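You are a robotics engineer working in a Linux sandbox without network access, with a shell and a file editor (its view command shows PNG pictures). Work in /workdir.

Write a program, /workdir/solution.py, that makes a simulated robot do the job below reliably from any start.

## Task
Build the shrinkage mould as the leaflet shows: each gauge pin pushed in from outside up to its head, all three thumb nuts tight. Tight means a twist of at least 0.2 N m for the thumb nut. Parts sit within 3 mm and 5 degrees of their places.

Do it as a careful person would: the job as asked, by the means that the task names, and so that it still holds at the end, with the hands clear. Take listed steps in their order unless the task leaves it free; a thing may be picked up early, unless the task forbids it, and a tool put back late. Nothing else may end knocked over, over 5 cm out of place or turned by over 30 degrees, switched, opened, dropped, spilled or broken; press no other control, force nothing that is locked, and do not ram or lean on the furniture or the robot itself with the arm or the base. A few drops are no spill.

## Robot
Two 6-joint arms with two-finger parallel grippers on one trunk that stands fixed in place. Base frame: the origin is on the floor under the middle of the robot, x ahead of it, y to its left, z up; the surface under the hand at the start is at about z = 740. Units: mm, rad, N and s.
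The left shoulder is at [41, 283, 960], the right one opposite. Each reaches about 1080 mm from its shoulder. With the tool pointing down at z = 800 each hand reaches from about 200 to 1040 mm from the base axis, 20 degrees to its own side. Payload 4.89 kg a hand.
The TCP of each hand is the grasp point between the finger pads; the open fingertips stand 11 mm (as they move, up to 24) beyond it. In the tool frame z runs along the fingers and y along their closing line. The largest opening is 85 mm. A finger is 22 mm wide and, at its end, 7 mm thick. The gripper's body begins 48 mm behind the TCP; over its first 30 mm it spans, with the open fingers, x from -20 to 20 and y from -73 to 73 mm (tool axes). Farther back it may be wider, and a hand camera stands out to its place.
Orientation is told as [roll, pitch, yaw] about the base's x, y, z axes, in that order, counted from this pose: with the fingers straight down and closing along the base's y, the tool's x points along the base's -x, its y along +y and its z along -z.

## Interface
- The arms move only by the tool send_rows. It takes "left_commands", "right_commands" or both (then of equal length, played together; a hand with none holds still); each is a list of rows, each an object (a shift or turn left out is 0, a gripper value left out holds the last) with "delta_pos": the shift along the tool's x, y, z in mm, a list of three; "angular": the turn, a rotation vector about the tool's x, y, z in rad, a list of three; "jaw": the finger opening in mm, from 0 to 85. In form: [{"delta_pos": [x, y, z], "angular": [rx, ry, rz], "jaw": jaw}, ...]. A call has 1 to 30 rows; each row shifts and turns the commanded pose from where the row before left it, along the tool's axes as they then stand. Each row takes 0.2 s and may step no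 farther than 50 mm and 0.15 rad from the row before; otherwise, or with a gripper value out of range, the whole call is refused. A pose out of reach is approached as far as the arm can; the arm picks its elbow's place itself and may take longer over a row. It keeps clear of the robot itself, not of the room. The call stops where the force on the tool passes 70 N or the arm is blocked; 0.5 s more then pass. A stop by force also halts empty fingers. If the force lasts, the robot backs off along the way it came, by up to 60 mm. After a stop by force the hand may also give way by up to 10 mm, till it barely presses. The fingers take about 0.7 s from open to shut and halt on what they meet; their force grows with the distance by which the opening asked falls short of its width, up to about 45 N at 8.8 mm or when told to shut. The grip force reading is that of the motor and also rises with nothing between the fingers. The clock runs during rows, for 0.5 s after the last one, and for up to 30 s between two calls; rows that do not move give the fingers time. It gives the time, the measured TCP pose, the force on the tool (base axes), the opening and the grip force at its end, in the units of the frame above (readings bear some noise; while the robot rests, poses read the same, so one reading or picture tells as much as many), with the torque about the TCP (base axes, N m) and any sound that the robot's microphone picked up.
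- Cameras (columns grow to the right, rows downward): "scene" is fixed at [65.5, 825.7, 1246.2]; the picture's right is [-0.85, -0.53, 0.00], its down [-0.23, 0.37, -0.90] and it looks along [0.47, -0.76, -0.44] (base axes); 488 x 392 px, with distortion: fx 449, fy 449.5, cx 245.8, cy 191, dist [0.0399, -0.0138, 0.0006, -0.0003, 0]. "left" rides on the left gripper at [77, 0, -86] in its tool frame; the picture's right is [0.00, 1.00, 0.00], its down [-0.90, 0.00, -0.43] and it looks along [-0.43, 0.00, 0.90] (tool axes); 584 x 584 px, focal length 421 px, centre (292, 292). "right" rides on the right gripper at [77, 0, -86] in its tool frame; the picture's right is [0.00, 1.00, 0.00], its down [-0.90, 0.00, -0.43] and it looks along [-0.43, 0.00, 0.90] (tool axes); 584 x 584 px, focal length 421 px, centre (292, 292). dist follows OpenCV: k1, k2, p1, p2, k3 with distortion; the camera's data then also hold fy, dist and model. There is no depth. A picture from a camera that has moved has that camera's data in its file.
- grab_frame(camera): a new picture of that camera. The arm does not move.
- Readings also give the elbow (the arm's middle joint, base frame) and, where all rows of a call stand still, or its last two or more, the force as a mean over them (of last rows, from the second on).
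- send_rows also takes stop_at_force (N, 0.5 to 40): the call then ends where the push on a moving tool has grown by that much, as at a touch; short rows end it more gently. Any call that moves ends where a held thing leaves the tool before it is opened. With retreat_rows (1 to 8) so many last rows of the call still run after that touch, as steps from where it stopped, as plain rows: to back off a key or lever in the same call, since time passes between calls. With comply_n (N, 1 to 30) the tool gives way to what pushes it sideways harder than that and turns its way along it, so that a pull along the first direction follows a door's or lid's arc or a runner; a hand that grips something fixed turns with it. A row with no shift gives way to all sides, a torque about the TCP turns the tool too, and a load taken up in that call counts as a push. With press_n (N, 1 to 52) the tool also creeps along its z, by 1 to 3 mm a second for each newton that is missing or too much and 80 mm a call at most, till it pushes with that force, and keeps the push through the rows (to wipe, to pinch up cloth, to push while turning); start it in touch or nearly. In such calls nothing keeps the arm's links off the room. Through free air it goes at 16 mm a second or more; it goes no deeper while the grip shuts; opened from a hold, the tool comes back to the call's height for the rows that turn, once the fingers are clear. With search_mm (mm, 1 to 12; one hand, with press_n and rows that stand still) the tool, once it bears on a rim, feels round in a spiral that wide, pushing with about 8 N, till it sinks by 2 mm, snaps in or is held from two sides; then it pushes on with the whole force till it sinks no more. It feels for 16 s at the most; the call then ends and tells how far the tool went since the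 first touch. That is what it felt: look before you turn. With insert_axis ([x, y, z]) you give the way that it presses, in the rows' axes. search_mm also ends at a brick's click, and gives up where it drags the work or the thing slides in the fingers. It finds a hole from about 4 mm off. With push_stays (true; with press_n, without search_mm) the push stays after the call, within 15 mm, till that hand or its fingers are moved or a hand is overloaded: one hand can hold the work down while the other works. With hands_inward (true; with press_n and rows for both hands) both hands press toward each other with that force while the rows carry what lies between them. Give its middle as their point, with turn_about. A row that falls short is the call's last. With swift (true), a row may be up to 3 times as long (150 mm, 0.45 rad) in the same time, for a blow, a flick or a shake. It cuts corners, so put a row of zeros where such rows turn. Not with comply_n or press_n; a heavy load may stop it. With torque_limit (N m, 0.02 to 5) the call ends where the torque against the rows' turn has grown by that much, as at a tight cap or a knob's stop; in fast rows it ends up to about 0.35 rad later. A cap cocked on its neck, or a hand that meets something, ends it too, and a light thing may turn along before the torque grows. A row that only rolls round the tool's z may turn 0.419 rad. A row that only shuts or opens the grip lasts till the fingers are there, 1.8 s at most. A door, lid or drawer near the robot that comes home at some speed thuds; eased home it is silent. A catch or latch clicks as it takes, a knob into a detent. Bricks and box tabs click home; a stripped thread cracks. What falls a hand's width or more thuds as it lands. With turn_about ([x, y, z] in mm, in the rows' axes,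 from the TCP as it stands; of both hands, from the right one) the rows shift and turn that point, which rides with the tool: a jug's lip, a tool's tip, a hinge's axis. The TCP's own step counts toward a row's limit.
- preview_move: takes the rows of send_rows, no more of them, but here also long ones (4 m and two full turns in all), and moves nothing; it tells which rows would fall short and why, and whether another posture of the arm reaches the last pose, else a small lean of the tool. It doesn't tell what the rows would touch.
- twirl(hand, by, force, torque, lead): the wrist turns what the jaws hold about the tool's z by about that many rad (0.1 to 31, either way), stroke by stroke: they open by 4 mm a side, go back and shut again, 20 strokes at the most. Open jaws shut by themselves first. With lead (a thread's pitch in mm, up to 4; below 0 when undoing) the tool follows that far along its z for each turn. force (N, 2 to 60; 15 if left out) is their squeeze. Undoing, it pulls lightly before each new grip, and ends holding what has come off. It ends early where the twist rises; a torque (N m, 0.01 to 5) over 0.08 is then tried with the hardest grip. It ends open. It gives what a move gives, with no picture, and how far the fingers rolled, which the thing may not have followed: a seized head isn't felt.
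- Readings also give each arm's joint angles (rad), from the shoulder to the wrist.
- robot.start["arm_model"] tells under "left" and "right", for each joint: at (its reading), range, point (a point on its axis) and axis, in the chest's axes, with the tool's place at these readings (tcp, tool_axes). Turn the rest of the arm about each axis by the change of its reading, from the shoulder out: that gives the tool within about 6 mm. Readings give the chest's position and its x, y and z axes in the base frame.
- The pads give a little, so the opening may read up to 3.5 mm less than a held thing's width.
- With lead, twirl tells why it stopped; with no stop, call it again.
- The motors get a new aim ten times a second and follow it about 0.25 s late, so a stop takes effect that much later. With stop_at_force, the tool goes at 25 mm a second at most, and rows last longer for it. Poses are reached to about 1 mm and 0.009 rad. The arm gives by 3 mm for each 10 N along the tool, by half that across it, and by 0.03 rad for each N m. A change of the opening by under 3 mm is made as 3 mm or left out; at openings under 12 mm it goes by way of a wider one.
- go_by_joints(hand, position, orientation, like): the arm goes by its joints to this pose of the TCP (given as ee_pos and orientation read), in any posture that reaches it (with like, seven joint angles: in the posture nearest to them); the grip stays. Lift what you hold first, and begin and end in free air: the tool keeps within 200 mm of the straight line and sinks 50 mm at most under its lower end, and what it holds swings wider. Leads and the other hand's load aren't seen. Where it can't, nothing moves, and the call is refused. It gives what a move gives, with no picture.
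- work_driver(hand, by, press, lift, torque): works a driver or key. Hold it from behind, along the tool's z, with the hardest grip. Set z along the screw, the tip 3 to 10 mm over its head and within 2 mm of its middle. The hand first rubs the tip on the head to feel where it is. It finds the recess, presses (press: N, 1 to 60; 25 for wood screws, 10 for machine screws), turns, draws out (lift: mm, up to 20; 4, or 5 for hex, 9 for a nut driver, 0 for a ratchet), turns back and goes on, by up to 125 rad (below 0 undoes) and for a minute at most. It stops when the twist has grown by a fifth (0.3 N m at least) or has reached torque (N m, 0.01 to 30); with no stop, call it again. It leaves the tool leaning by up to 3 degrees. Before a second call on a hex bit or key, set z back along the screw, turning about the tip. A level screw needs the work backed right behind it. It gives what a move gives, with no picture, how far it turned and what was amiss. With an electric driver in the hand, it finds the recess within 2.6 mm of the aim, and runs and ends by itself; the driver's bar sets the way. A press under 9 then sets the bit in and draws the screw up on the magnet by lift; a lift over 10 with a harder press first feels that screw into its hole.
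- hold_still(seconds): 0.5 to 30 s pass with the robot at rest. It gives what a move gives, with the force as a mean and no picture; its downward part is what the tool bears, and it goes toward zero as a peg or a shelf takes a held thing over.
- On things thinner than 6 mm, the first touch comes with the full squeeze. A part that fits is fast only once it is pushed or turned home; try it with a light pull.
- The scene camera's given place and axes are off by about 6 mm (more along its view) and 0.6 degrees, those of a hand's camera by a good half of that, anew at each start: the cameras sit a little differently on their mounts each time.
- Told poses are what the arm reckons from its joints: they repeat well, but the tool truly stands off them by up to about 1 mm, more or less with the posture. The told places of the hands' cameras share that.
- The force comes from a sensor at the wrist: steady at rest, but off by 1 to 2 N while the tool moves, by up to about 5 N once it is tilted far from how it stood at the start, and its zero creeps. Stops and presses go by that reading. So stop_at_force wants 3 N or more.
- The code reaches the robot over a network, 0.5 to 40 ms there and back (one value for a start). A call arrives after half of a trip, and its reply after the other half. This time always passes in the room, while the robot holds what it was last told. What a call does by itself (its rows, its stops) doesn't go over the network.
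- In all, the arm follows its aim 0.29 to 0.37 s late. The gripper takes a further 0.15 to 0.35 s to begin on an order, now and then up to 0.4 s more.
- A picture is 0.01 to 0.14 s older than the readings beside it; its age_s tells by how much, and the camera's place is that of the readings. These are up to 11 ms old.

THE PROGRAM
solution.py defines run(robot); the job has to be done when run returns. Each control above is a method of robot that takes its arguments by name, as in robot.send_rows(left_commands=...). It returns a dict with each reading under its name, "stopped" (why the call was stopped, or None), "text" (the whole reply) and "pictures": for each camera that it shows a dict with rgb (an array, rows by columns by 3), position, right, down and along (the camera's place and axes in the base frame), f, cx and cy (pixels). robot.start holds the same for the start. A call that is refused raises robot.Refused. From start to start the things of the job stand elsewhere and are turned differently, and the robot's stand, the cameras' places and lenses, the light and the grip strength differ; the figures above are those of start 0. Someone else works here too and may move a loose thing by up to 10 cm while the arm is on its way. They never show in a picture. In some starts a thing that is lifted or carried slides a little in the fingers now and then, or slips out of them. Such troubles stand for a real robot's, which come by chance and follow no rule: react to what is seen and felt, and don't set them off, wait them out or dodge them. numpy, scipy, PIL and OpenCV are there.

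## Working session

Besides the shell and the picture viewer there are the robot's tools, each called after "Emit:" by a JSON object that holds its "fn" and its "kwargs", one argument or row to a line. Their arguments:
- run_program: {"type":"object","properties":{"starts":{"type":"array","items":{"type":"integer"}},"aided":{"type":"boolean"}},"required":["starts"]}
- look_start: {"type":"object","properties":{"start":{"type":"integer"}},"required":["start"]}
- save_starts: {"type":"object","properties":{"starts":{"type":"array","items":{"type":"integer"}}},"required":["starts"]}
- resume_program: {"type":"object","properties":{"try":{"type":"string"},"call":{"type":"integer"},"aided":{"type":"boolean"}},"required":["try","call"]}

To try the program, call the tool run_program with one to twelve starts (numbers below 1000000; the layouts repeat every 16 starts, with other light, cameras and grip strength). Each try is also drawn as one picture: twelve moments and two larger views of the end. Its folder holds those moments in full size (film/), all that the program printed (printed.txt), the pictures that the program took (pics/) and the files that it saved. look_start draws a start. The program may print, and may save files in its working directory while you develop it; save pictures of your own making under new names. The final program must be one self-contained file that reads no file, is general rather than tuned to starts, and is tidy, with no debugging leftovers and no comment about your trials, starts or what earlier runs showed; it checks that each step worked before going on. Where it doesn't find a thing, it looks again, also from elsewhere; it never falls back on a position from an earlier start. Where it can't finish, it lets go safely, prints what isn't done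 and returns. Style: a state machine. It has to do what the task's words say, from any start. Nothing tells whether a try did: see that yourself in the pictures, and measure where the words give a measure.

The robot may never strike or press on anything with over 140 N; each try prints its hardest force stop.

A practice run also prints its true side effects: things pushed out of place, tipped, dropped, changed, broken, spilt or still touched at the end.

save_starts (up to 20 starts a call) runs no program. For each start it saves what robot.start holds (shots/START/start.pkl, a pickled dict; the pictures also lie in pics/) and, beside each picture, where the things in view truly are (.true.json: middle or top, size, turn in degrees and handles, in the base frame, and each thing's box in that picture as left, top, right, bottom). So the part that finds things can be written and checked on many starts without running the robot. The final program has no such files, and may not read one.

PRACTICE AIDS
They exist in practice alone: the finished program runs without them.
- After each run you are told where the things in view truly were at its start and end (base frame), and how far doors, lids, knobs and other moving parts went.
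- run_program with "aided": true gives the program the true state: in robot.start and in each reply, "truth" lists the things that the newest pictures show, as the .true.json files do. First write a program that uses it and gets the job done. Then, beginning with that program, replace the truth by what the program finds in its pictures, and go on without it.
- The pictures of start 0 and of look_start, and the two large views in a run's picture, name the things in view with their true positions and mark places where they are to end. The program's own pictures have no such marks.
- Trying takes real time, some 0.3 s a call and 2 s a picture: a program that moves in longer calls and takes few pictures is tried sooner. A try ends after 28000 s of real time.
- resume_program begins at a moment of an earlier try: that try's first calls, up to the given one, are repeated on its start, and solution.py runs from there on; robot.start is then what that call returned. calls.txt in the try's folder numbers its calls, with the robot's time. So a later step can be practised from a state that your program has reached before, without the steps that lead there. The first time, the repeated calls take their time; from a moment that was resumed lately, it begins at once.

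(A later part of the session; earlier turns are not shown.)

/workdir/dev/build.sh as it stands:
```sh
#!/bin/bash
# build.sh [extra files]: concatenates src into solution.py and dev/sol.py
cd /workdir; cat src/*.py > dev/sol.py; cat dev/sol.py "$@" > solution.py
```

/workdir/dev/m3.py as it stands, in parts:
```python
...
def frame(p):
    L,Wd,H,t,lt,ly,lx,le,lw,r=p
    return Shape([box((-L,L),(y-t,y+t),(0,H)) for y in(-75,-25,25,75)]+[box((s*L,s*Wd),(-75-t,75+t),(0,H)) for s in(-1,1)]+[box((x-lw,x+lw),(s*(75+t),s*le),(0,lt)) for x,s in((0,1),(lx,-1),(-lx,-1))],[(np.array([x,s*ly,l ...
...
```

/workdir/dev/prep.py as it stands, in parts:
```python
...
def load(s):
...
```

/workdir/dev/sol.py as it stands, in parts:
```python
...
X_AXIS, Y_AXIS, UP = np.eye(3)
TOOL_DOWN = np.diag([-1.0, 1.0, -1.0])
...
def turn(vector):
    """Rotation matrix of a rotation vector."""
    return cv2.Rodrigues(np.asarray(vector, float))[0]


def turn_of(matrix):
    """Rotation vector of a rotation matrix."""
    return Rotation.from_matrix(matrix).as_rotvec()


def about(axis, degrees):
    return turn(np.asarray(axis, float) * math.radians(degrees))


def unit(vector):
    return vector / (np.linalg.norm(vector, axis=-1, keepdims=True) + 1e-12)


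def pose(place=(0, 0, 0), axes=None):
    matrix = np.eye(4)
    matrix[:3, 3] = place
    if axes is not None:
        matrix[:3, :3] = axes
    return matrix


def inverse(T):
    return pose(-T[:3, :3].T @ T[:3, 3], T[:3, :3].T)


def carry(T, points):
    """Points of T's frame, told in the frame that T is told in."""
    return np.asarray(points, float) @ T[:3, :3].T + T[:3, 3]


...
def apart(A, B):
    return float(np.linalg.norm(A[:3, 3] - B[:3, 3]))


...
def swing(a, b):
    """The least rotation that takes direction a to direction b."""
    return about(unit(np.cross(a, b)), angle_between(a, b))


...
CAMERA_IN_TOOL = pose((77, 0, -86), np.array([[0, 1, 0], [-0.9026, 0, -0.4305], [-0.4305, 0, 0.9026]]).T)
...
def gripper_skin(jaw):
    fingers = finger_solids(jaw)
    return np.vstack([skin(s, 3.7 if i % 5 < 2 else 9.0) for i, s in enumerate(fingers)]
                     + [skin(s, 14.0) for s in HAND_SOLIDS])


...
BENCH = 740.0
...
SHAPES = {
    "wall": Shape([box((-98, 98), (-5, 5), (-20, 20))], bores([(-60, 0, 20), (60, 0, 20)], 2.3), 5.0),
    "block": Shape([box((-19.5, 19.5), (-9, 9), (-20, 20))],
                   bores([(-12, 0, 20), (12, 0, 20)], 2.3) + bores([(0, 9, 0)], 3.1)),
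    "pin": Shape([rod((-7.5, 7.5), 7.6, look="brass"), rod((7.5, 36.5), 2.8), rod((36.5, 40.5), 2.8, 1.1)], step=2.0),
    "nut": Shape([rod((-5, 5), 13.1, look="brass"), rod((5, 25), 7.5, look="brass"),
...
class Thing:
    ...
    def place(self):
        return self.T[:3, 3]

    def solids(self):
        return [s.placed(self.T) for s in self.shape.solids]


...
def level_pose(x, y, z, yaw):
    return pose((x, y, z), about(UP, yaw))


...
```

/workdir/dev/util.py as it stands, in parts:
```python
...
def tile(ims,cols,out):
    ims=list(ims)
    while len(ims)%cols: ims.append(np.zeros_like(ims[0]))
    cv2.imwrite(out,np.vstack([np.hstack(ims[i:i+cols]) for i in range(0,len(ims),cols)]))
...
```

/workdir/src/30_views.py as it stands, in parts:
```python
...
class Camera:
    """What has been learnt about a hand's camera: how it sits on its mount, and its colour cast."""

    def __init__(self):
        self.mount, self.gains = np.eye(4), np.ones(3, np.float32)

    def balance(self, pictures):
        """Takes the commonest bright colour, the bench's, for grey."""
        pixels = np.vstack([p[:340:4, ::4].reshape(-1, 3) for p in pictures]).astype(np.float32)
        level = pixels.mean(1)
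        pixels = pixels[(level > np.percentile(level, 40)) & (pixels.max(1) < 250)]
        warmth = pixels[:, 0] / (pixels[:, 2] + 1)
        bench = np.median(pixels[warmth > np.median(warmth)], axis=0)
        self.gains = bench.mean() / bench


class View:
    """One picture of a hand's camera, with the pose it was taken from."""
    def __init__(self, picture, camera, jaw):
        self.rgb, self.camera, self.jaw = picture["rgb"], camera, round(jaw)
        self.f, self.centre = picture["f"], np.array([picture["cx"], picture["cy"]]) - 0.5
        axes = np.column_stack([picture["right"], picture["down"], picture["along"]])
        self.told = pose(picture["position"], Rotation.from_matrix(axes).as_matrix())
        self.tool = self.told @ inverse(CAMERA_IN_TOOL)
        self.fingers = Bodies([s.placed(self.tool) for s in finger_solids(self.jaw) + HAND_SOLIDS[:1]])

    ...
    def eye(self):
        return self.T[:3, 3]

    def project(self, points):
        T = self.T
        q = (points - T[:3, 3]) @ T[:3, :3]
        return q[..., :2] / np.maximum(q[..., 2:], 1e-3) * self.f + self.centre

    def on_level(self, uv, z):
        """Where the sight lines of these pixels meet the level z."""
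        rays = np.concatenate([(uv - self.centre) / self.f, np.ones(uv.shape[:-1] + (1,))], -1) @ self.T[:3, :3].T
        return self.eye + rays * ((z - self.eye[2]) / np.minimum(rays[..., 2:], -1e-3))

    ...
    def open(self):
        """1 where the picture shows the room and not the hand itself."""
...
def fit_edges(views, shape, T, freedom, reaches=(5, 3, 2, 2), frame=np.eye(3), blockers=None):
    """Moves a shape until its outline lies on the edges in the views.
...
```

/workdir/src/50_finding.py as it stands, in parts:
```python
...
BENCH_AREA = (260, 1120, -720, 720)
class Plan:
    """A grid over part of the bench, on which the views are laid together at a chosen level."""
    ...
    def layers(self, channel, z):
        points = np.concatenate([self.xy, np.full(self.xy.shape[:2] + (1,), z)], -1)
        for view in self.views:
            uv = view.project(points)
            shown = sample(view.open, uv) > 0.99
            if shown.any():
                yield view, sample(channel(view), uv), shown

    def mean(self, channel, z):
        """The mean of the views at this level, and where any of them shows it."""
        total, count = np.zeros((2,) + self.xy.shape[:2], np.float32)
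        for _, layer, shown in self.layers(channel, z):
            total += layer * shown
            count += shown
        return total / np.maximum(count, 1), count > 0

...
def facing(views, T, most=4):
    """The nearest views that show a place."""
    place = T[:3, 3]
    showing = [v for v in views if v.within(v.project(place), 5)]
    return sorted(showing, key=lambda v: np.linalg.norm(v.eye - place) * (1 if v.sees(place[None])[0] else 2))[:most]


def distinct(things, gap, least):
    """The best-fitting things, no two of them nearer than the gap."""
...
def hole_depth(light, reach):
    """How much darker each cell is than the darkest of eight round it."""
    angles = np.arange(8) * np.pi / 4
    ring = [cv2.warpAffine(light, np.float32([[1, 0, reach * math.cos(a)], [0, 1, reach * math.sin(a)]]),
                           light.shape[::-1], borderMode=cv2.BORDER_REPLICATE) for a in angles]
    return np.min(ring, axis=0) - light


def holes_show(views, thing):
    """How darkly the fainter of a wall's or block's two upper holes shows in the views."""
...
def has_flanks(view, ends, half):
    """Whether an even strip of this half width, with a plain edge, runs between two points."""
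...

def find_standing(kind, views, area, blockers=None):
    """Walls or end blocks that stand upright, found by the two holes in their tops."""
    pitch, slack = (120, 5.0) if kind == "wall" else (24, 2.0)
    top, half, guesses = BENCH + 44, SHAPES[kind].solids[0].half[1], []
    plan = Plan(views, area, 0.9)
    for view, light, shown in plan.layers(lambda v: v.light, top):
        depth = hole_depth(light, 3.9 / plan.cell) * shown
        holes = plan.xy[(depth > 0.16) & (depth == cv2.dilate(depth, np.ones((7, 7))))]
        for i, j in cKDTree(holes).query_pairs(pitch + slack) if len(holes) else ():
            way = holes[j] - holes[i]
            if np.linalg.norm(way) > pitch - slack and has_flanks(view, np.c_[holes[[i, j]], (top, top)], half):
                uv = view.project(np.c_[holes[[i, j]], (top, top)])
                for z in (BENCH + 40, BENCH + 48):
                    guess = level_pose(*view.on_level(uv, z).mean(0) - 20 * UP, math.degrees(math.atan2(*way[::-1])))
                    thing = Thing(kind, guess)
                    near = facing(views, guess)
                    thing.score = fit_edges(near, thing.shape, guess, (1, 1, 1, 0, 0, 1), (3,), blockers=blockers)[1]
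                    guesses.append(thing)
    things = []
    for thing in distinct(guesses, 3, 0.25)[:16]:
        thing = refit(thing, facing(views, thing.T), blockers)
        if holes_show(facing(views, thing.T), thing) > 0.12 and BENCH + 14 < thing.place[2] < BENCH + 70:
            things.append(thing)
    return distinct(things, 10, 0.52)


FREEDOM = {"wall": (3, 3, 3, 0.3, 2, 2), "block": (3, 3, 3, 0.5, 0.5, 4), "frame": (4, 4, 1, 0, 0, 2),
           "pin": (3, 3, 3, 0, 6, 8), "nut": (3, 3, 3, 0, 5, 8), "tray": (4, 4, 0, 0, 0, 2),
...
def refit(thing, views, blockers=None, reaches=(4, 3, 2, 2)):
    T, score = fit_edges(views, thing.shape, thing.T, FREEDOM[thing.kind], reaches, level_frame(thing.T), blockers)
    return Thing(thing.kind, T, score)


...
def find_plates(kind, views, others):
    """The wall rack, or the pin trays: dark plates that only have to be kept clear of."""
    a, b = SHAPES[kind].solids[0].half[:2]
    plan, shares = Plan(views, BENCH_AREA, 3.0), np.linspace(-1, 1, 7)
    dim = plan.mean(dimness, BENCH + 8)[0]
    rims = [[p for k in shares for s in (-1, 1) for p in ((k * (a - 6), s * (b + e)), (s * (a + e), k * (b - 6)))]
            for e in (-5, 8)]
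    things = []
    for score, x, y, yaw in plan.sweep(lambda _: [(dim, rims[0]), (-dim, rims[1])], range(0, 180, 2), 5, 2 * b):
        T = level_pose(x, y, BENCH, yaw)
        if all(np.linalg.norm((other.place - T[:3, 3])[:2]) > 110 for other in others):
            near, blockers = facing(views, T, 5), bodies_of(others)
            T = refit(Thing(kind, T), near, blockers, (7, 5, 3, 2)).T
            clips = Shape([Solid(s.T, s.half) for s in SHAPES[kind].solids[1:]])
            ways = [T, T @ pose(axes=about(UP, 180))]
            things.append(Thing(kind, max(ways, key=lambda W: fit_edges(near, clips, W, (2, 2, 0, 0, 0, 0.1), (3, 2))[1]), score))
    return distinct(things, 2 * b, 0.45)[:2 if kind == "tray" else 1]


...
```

```bash
cd /workdir; cat > dev/t2.py <<'E'
from util import *
import pickle
for s in range(0,16,2):
    st=pickle.load(open(f'shots/{s}/start.pkl','rb'))
    for h in ('left','right'):
        p=st['pictures'][h]; T=pose(st[h+'_ee_pos'],Rotation.from_euler('xyz',st[h+'_orientation']).as_matrix()@TOOL_DOWN)
        C=inverse(T)@pose(p['position'],np.column_stack([p['right'],p['down'],p['along']]))
        print(s,h,C[:3,3],np.round(C[:3,2],3).tolist(),p['f'],p['cx'],p['cy'],p['rgb'].shape,[k for k in p if k not in('rgb','position','right','down','along','f','cx','cy')],st['chest position'],st['arm_model'][h]['point'][0])
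E
python3 dev/t2.py
```

```text
0 left [ 76.83   0.2  -85.35] [-0.429, -0.0, 0.903] 420.7 292.0 292.0 (584, 584, 3) ['age_s'] [-0.0, -0.1, 960.0] [60.0, 420.0, 0.0]
0 right [ 77.03   0.23 -86.55] [-0.431, 0.001, 0.902] 420.7 292.0 292.0 (584, 584, 3) ['age_s'] [-0.0, -0.1, 960.0] [60.0, -420.0, 0.0]
2 left [ 76.3   -0.27 -85.2 ] [-0.429, 0.001, 0.903] 420.7 292.0 292.0 (584, 584, 3) ['age_s'] [0.1, -0.1, 959.9] [60.0, 420.0, 0.0]
2 right [ 76.7   -0.27 -86.1 ] [-0.429, 0.002, 0.903] 420.7 292.0 292.0 (584, 584, 3) ['age_s'] [0.1, -0.1, 959.9] [60.0, -420.0, 0.0]
4 left [ 76.4   0.3 -84.8] [-0.429, 0.0, 0.903] 420.7 292.0 292.0 (584, 584, 3) ['age_s'] [-0.0, -0.0, 960.1] [60.0, 420.0, 0.0]
4 right [ 76.5   0.3 -86.6] [-0.429, 0.0, 0.903] 420.7 292.0 292.0 (584, 584, 3) ['age_s'] [-0.0, -0.0, 960.1] [60.0, -420.0, 0.0]
6 left [ 77.1  -0.2 -85.4] [-0.43, -0.001, 0.903] 420.7 292.0 292.0 (584, 584, 3) ['age_s'] [0.1, 0.0, 959.8] [60.0, 420.0, 0.0]
6 right [ 77.3  -0.2 -86.5] [-0.43, -0.0, 0.903] 420.7 292.0 292.0 (584, 584, 3) ['age_s'] [0.1, 0.0, 959.8] [60.0, -420.0, 0.0]
8 left [ 76.8   -0.56 -85.1 ] [-0.43, 0.0, 0.903] 420.7 292.0 292.0 (584, 584, 3) ['age_s'] [-0.3, 0.1, 960.0] [60.0, 420.0, 0.0]
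8 right [ 77.1  -0.4 -86.6] [-0.429, 0.0, 0.903] 420.7 292.0 292.0 (584, 584, 3) ['age_s'] [-0.3, 0.1, 960.0] [60.0, -420.0, 0.0]
10 left [ 77.1   0.1 -85.2] [-0.431, 0.001, 0.902] 420.7 292.0 292.0 (584, 584, 3) ['age_s'] [-0.1, 0.1, 960.0] [60.0, 420.0, 0.0]
10 right [ 77.1   -0.13 -86.4 ] [-0.431, 0.003, 0.902] 420.7 292.0 292.0 (584, 584, 3) ['age_s'] [-0.1, 0.1, 960.0] [60.0, -420.0, 0.0]
12 left [ 76.5  -0.1 -85.2] [-0.43, -0.0, 0.903] 420.7 292.0 292.0 (584, 584, 3) ['age_s'] [-0.2, -0.2, 959.9] [60.0, 420.0, 0.0]
12 right [ 76.7   -0.35 -86.  ] [-0.431, 0.0, 0.902] 420.7 292.0 292.0 (584, 584, 3) ['age_s'] [-0.2, -0.2, 959.9] [60.0, -420.0, 0.0]
14 left [ 76.83  -0.37 -85.15] [-0.429, 0.0, 0.903] 420.7 292.0 292.0 (584, 584, 3) ['age_s'] [-0.2, -0.0, 960.0] [60.0, 420.0, 0.0]
14 right [ 77.1   0.  -86.3] [-0.429, 0.0, 0.903] 420.7 292.0 292.0 (584, 584, 3) ['age_s'] [-0.2, -0.0, 960.0] [60.0, -420.0, 0.0]
```

```bash
cd /workdir; cat > src/60_arms.py <<'E'


# --------------------------------------------------------------------------- the arms

UPPER_ARM, FOREARM, WRIST_ASIDE, WRIST_AHEAD, WRIST_TO_TCP, LINK_RADIUS = 425.0, 392.0, 134.0, 100.0, 242.0, 58.0
ROW_SHIFT, ROW_TURN, MOST_ROWS, OPEN = 48.0, 0.14, 30, 85


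class Trouble(Exception):
    """A step did not work."""


def cross(a, b):
    return np.array([a[1] * b[2] - a[2] * b[1], a[2] * b[0] - a[0] * b[2], a[0] * b[1] - a[1] * b[0]])


class Arm:
    """An arm's postures, with the elbow up. The right arm is worked out as the left one's mirror image."""

    def __init__(self, side, start):
        model = start["arm_model"][side]
        self.flip = np.array([1.0, 1.0 if side == "left" else -1.0, 1.0])
        self.root = np.array(start["chest position"]) + model["point"][0]
        self.low, self.high = (np.array(model["range"])[[0, 1, 3, 4, 5, 6]] + (0.12, -0.12)).T
        self.low[2], self.low[4], self.high[4] = 0.28, 0.4, np.pi - 0.4

    def wrist(self, place, along):
        """The first joint's angle, the wrist's middle, and the axes of the last joint but two and but one."""
        middle = (place - WRIST_TO_TCP * along - self.root) * self.flip
        reach = max(math.hypot(middle[0], middle[1]), WRIST_ASIDE + 1)
        angle = -math.atan2(middle[1], middle[0]) - math.asin(WRIST_ASIDE / reach)
        out = np.array([math.sin(angle), math.cos(angle), 0])
        return angle, middle, out, unit(cross(along * self.flip, out))

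    def posture(self, T):
        """The joint angles for a pose of the tool, and points along the links."""
        x, z = T[:3, 0] * self.flip, T[:3, 2] * self.flip
        first, middle, out, axis = self.wrist(T[:3, 3], T[:3, 2])
        ahead = cross(out, UP)
        knuckle = middle - WRIST_AHEAD * axis + WRIST_ASIDE * out
        a, h = knuckle @ ahead, knuckle[2]
        bend = math.acos(np.clip((a * a + h * h - UPPER_ARM ** 2 - FOREARM ** 2) / (2 * UPPER_ARM * FOREARM), -1, 1))
        lift = math.atan2(a, h) - math.atan2(FOREARM * math.sin(bend), UPPER_ARM + FOREARM * math.cos(bend))
        joints = np.array([first, lift, bend, lift + bend - math.atan2(-axis[2], axis @ ahead),
                           math.acos(np.clip(-z @ out, -1, 1)), math.atan2(x @ cross(z, axis), -x @ axis)])
        elbow = UPPER_ARM * (math.sin(lift) * ahead + math.cos(lift) * UP)
        links = [middle, middle - WRIST_AHEAD * axis, knuckle - 60 * out, *np.linspace(knuckle, elbow, 5)]
        return joints, np.array(links) * self.flip + self.root

    def reaches(self, T):
        joints = self.posture(T)[0]
        return bool((joints > self.low).all() and (joints < self.high).all()) and joints[2] < 2.55

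    def spun(self, place, along, spin):
        """The tool's pose at this place and direction, with the last joint at this angle."""
        axis = self.wrist(place, along)[3]
        x = (cross(along * self.flip, axis) * math.sin(spin) - axis * math.cos(spin)) * self.flip
        return pose(place, np.column_stack([x, cross(along, x), along]))

    def way(self, A, B):
        """Poses along the straight way from A to B, easing in and out, with the last joint kept in its range."""
        spins = [self.posture(T)[0][5] for T in (A, B)]
        lean = turn_of(swing(A[:3, 2], B[:3, 2]))
        turning = np.linalg.norm(lean) + abs(spins[1] - spins[0]) + apart(A, B) / 900
        count = int(math.ceil(1.5 * max(apart(A, B) / ROW_SHIFT, turning / ROW_TURN))) + 1
        shares = [t - 0.08 * math.sin(2 * np.pi * t) for t in np.arange(1, count) / count]
        return [self.spun(A[:3, 3] + s * (B - A)[:3, 3], turn(lean * s) @ A[:3, 2], spins[0] + s * (spins[1] - spins[0]))
                for s in shares] + [B]


class Hand:
    """One hand: its readings, its camera, what it holds, and the calls that move it."""

    def __init__(self, robot, side):
        self.robot, self.side = robot, side
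        self.arm, self.camera = Arm(side, robot.start), Camera()
        self.load = None
        self.note(robot.start)
        self.aim = self.pose

    def note(self, reply):
        place, angles, force, self.width = (reply[f"{self.side}_{name}"]
                                            for name in ("ee_pos", "orientation", "ft_force", "width"))
        self.pose = pose(place + self.camera.offset, Rotation.from_euler("xyz", angles).as_matrix() @ TOOL_DOWN)
        self.force, self.text = np.array(force), reply["text"]

    def call(self, name, **arguments):
        """Makes a call that moves the hand, and takes its aim from the readings. Gives why it stopped, if it did."""
        reply = getattr(self.robot, name)(**arguments)
        self.note(reply)
        self.aim = self.pose
        return reply["stopped"]

    def rows(self, poses, step):
        """Rows that lead through the poses, each with the pose that it ends at."""
        rows, A = [], self.aim
        for B in poses:
            spin = turn_of(A[:3, :3].T @ B[:3, :3])
            count = max(1, int(math.ceil(max(apart(A, B) / step, np.linalg.norm(spin) / ROW_TURN) - 1e-6)))
            shift = (B - A)[:3, 3] / count
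            for _ in range(count):
                row = {"delta_pos": (shift @ A[:3, :3]).tolist(), "angular": (spin / count).tolist()}
                A = pose(A[:3, 3] + shift, A[:3, :3] @ turn(spin / count))
                rows.append((row, A))
        return rows

    def follow(self, poses, step=ROW_SHIFT, jaw=None, **options):
        """Moves through the poses. Gives why it stopped early, if it did."""
        rows = self.rows(poses, step)
        if jaw is not None:
            rows[0][0]["jaw"] = float(jaw)
        while rows:
            batch, rows = rows[:MOST_ROWS], rows[MOST_ROWS:]
            stopped = self.call("send_rows", **{f"{self.side}_commands": [row for row, _ in batch]}, **options)
            if stopped:
                return stopped
            self.keep_aim(batch[-1][1])
            if apart(self.pose, batch[-1][1]) > 12:
                return "the arm fell short"
        return None

    def keep_aim(self, aim):
        """Goes on from the pose that was asked for, if the readings differ from it by no more than their noise."""
        spin = turn_of(aim[:3, :3].T @ self.pose[:3, :3])
        if apart(aim, self.pose) < 1.0 and np.linalg.norm(spin) < 0.008:
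            self.aim = pose(0.75 * aim[:3, 3] + 0.25 * self.pose[:3, 3], aim[:3, :3] @ turn(0.25 * spin))

    def move(self, poses, step=ROW_SHIFT, jaw=None):
        stopped = self.follow(poses, step, jaw)
        if stopped:
            raise Trouble(f"the {self.side} hand was stopped: {stopped}")

    def feel(self, T, force, step):
        """Moves straight toward a pose until the tool meets something. Tells whether it did."""
        return bool(self.follow([T], step, stop_at_force=force))

    def press(self, force, rows=6, **options):
        return self.call("send_rows", **{f"{self.side}_commands": [{}] * rows}, press_n=force, **options)

    def set_jaw(self, opening):
        aim = self.aim
        self.call("send_rows", **{f"{self.side}_commands": [{"jaw": float(opening)}, {}]})
        self.keep_aim(aim)

    def picture(self):
        return self.robot.grab_frame(camera=self.side)["pictures"][self.side]

    def look(self):
        return View(self.picture(), self.camera, self.width)

    def outline(self, jaw=None):
        """Points on the hand and on what it holds, in the tool's frame."""
        points = gripper_skin(round(max(self.width, jaw or 0)))
        return points if self.load is None else np.vstack([points, carry(self.load.T, self.load.shape.skin)])
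E
python3 - <<'E'
p='/workdir/src/30_views.py'; s=open(p).read()
s=s.replace('''    """What has been learnt about a hand's camera: how it sits on its mount, and its colour cast."""''','''    """What has been learnt about a hand's camera: its mount, the offset of its told places, its colour cast."""''')
s=s.replace("self.mount, self.gains = np.eye(4), np.ones(3, np.float32)","self.mount, self.offset, self.gains = np.eye(4), np.zeros(3), np.ones(3, np.float32)")
s=s.replace('pose(picture["position"], Rot','pose(picture["position"] + camera.offset, Rot')
open(p,'w').write(s)
p='/workdir/src/50_finding.py'; s=open(p).read()
a=s.index('def find_standing'); b=s.index('FREEDOM = {')
s=s[:a]+'''def small_holes(view, area, level):
    """The places at this level where a view shows a dark spot of a dowel hole's size."""
    corners = view.on_level(np.array([[0, 0], [1, 0], [0, 1], [1, 1]]) * view.rgb.shape[1::-1], level)
    low, high = np.maximum(corners.min(0)[:2], area[::2]), np.minimum(corners.max(0)[:2], area[1::2])
    if (high - low).min() > 20:
        plan = Plan([view], (low[0], high[0], low[1], high[1]), 0.9)
        for _, light, shown in plan.layers(lambda v: v.light, level):
            depth = hole_depth(light, 3.9 / plan.cell) * shown
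            holes = plan.xy[(depth > 0.16) & (depth == cv2.dilate(depth, np.ones((7, 7))))]
            return np.c_[holes, np.full(len(holes), level)]
    return np.zeros((0, 3))


def find_standing(kind, views, area, blockers=None):
    """Walls or end blocks that stand upright, found by the two holes in their tops."""
    pitch, slack = (120, 5.0) if kind == "wall" else (24, 2.0)
    shape, guesses = SHAPES[kind], []
    for view in views:
        holes = small_holes(view, area, BENCH + 44)
        for pair in cKDTree(holes).query_pairs(pitch + slack):
            ends = holes[list(pair)]
            way = ends[1] - ends[0]
            if np.linalg.norm(way) > pitch - slack and has_flanks(view, ends, shape.solids[0].half[1]):
                for z in (BENCH + 40, BENCH + 48):
                    middle = view.on_level(view.project(ends), z).mean(0) - 20 * UP
                    T = level_pose(*middle, math.degrees(math.atan2(way[1], way[0])))
                    if all(apart(T, other.T) > 1.5 for other in guesses):
                        score = fit_edges(facing(views, T), shape, T, (1, 1, 1, 0, 0, 1), (3,), blockers=blockers)[1]
                        guesses.append(Thing(kind, T, score))
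    things = []
    for thing in distinct(guesses, 3, 0.25)[:16]:
        thing = refit(thing, facing(views, thing.T), blockers)
        if holes_show(facing(views, thing.T), thing) > 0.12 and BENCH + 14 < thing.place[2] < BENCH + 70:
            things.append(thing)
    return distinct(things, 9 if kind == "wall" else 17, 0.52)


'''+s[b:]
s=s.replace('''return distinct(things, 2 * b, 0.45)[:2 if kind == "tray" else 1]''','''return distinct(things, 2 * b, 0.5)[:2] if kind == "tray" else distinct(things, 999, 0.3)''')
open(p,'w').write(s)
E
dev/build.sh; cat > dev/t3.py <<'E'
from util import *
import pickle
st=pickle.load(open('shots/0/start.pkl','rb'))
arms={h:Arm(h,st) for h in('left','right')}
for h in arms:
    T=pose(st[h+'_ee_pos'],Rotation.from_euler('xyz',st[h+'_orientation']).as_matrix()@TOOL_DOWN)
    q,l=arms[h].posture(T); print(np.round(q,3).tolist(),st[h+'_joint angles'],l[-1],st[h+'_elbow']); print(abs(arms[h].spun(T[:3,3],T[:3,2],q[5])-T).max())
def tp(x,y,z,pitch,yaw=0): return pose((x,y,z),about(UP,yaw)@about(Y_AXIS,pitch)@TOOL_DOWN)
def mk(T):
    C=T@CAMERA_IN_TOOL; return View(dict(rgb=np.zeros((584,584,3),'uint8'),f=420.7,cx=292,cy=292,position=C[:3,3],right=C[:3,0],down=C[:3,1],along=C[:3,2]),Camera(),85)
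ims=[]
for S in ([(470,470,10),(690,470,10),(850,520,0),(850,330,0),(830,150,0),(800,20,0),(650,180,10),(640,0,10),(470,150,10)],
          [(470,500,8),(660,540,8),(850,520,0),(850,330,0),(660,320,8),(820,170,0),(780,30,0),(620,80,8),(470,170,8)]):
  V=[]
  for x,y,p in S:
    for h,s in(('left',1),('right',-1)):
        T=tp(x,s*y,1045,p); V.append(mk(T))
        if s==1: print((x,y,p),arms[h].reaches(T),arms[h].posture(T)[0])
  pl=Plan(V,BENCH_AREA,3.); n=0
  for v,l,sh in pl.layers(lambda v:v.light,BENCH+20):
    d=np.linalg.norm(np.dstack([pl.xy,np.full(pl.xy.shape[:2],760)])-v.eye,axis=2); n=n+sh*(d<520)
  im=cv2.applyColorMap(np.clip(n*42,0,255).astype('uint8'),cv2.COLORMAP_JET)
  cv2.rectangle(im,(int((320-260)/3),int((720-660)/3)),(int((1010-260)/3),int((720+660)/3)),(255,255,255)); ims.append(cv2.resize(im,None,fx=1.5,fy=1.5))
tile(ims,2,'view/a.png')
E
python3 dev/t3.py
```

```text
[0.138, 0.088, 1.745, 1.835, 1.571, 0.138] [0.138, 0.089, 0.0, 1.745, 1.834, 1.571, 0.138] [  96.88  414.78 1383.37] [96.1, 408.0, 1383.1]
1.000088900582341e-12
[-0.017, 0.276, 1.546, 1.824, 1.573, -0.017] [-0.017, 0.276, 0.0, 1.546, 1.824, 1.573, -0.017] [ 175.8  -422.1  1368.92] [176.2, -415.1, 1368.9]
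9.999778782798785e-13
(470, 470, 10) True [-0.41 -0.11  1.9   1.62  1.64 -0.4 ]
(690, 470, 10) True [-0.27  0.42  1.28  1.53  1.62 -0.27]
(850, 520, 0) True [-0.3   0.76  0.76  1.52  1.57 -0.3 ]
(850, 330, 0) True [-0.06  0.76  0.77  1.52  1.57 -0.06]
(830, 150, 0) True [0.17 0.84 0.63 1.46 1.57 0.17]
(800, 20, 0) True [0.34 0.96 0.41 1.36 1.57 0.34]
(650, 180, 10) True [0.16 0.42 1.27 1.52 1.54 0.16]
(640, 0, 10) True [0.41 0.62 0.96 1.43 1.5  0.41]
(470, 150, 10) True [0.28 0.07 1.72 1.62 1.52 0.28]
(470, 500, 8) True [-0.48 -0.12  1.91  1.67  1.64 -0.48]
(660, 540, 8) True [-0.4   0.35  1.38  1.6   1.62 -0.39]
(850, 520, 0) True [-0.3   0.76  0.76  1.52  1.57 -0.3 ]
(850, 330, 0) True [-0.06  0.76  0.77  1.52  1.57 -0.06]
(660, 320, 8) True [-0.05  0.34  1.39  1.59  1.58 -0.05]
(820, 170, 0) True [0.15 0.78 0.74 1.51 1.57 0.15]
(780, 30, 0) True [0.33 0.85 0.61 1.45 1.57 0.33]
(620, 80, 8) True [0.32 0.44 1.24 1.56 1.53 0.32]
(470, 170, 8) True [0.25 0.02 1.77 1.66 1.54 0.24]
```

View /workdir/view/a.png

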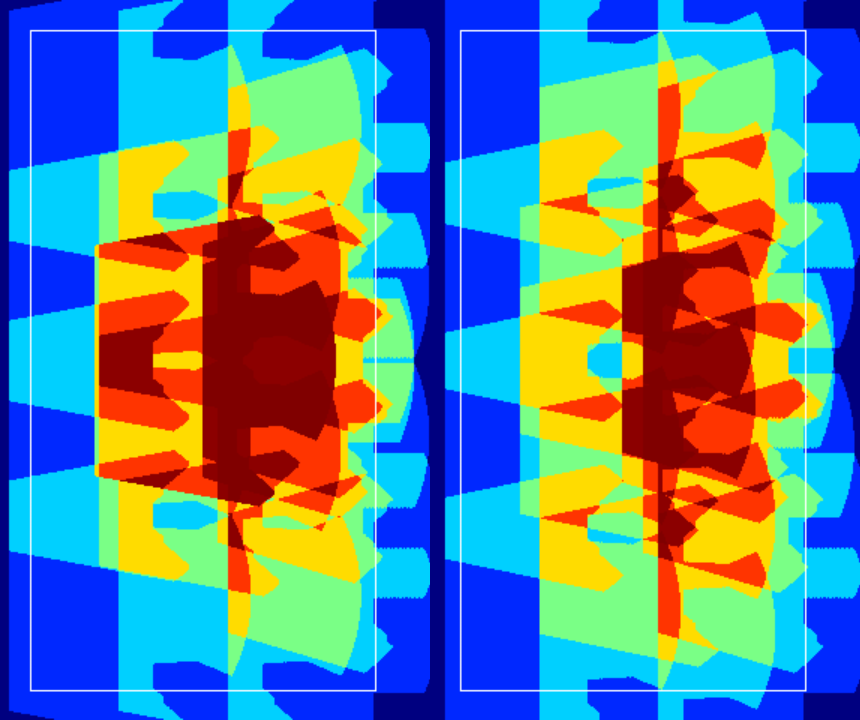

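```bash
cd /workdir; cat dev/e3.py
```

```text
def run(robot):
    x=X(robot)
    b=[t for t in robot.start['truth'] if t['name']=='mould base'][0]['centre']
    def mv(h,p,R): x.move(h,p,R,tail=1,quiet=True,step=49,astep=0.149)
    mv('right',[480,-480,1060],down(0,25)); mv('left',[480,480,1060],down(0,25))
    for h,sg in (('right',-1),('left',1)):
        for px,py,pi in ((480,460,25),(700,460,25),(860,420,10),(860,130,10),(700,150,25),(480,150,25)):
            mv(h,[px,sg*py,1060],down(0,pi)); x.pic(h)
        for yaw,pitch,roll,d in ((0,25,0,270),(-sg*0+70,25,0,270),(-70,25,0,270),(0,-5,0,250),(0,15,25*sg,250)):
            R=down(yaw,pitch,roll); al=R@np.array([-.4305,0,.9026])
            cam=np.array([b[0],b[1],752])-al*d+R@np.array([-.9026,0,-.4305])*35
            p=cam-R@np.array([77,0,-86]); mv(h,p,R); x.pic(h)
            e=np.linalg.norm(x.pose(h)[0]-p)
            if e>3 or x.last['stopped']: print(h,yaw,pitch,roll,'short',e)
        mv(h,[b[0]-100,b[1],1060],down(0,15)); mv(h,[480,sg*480,1060],down(0,25))
```

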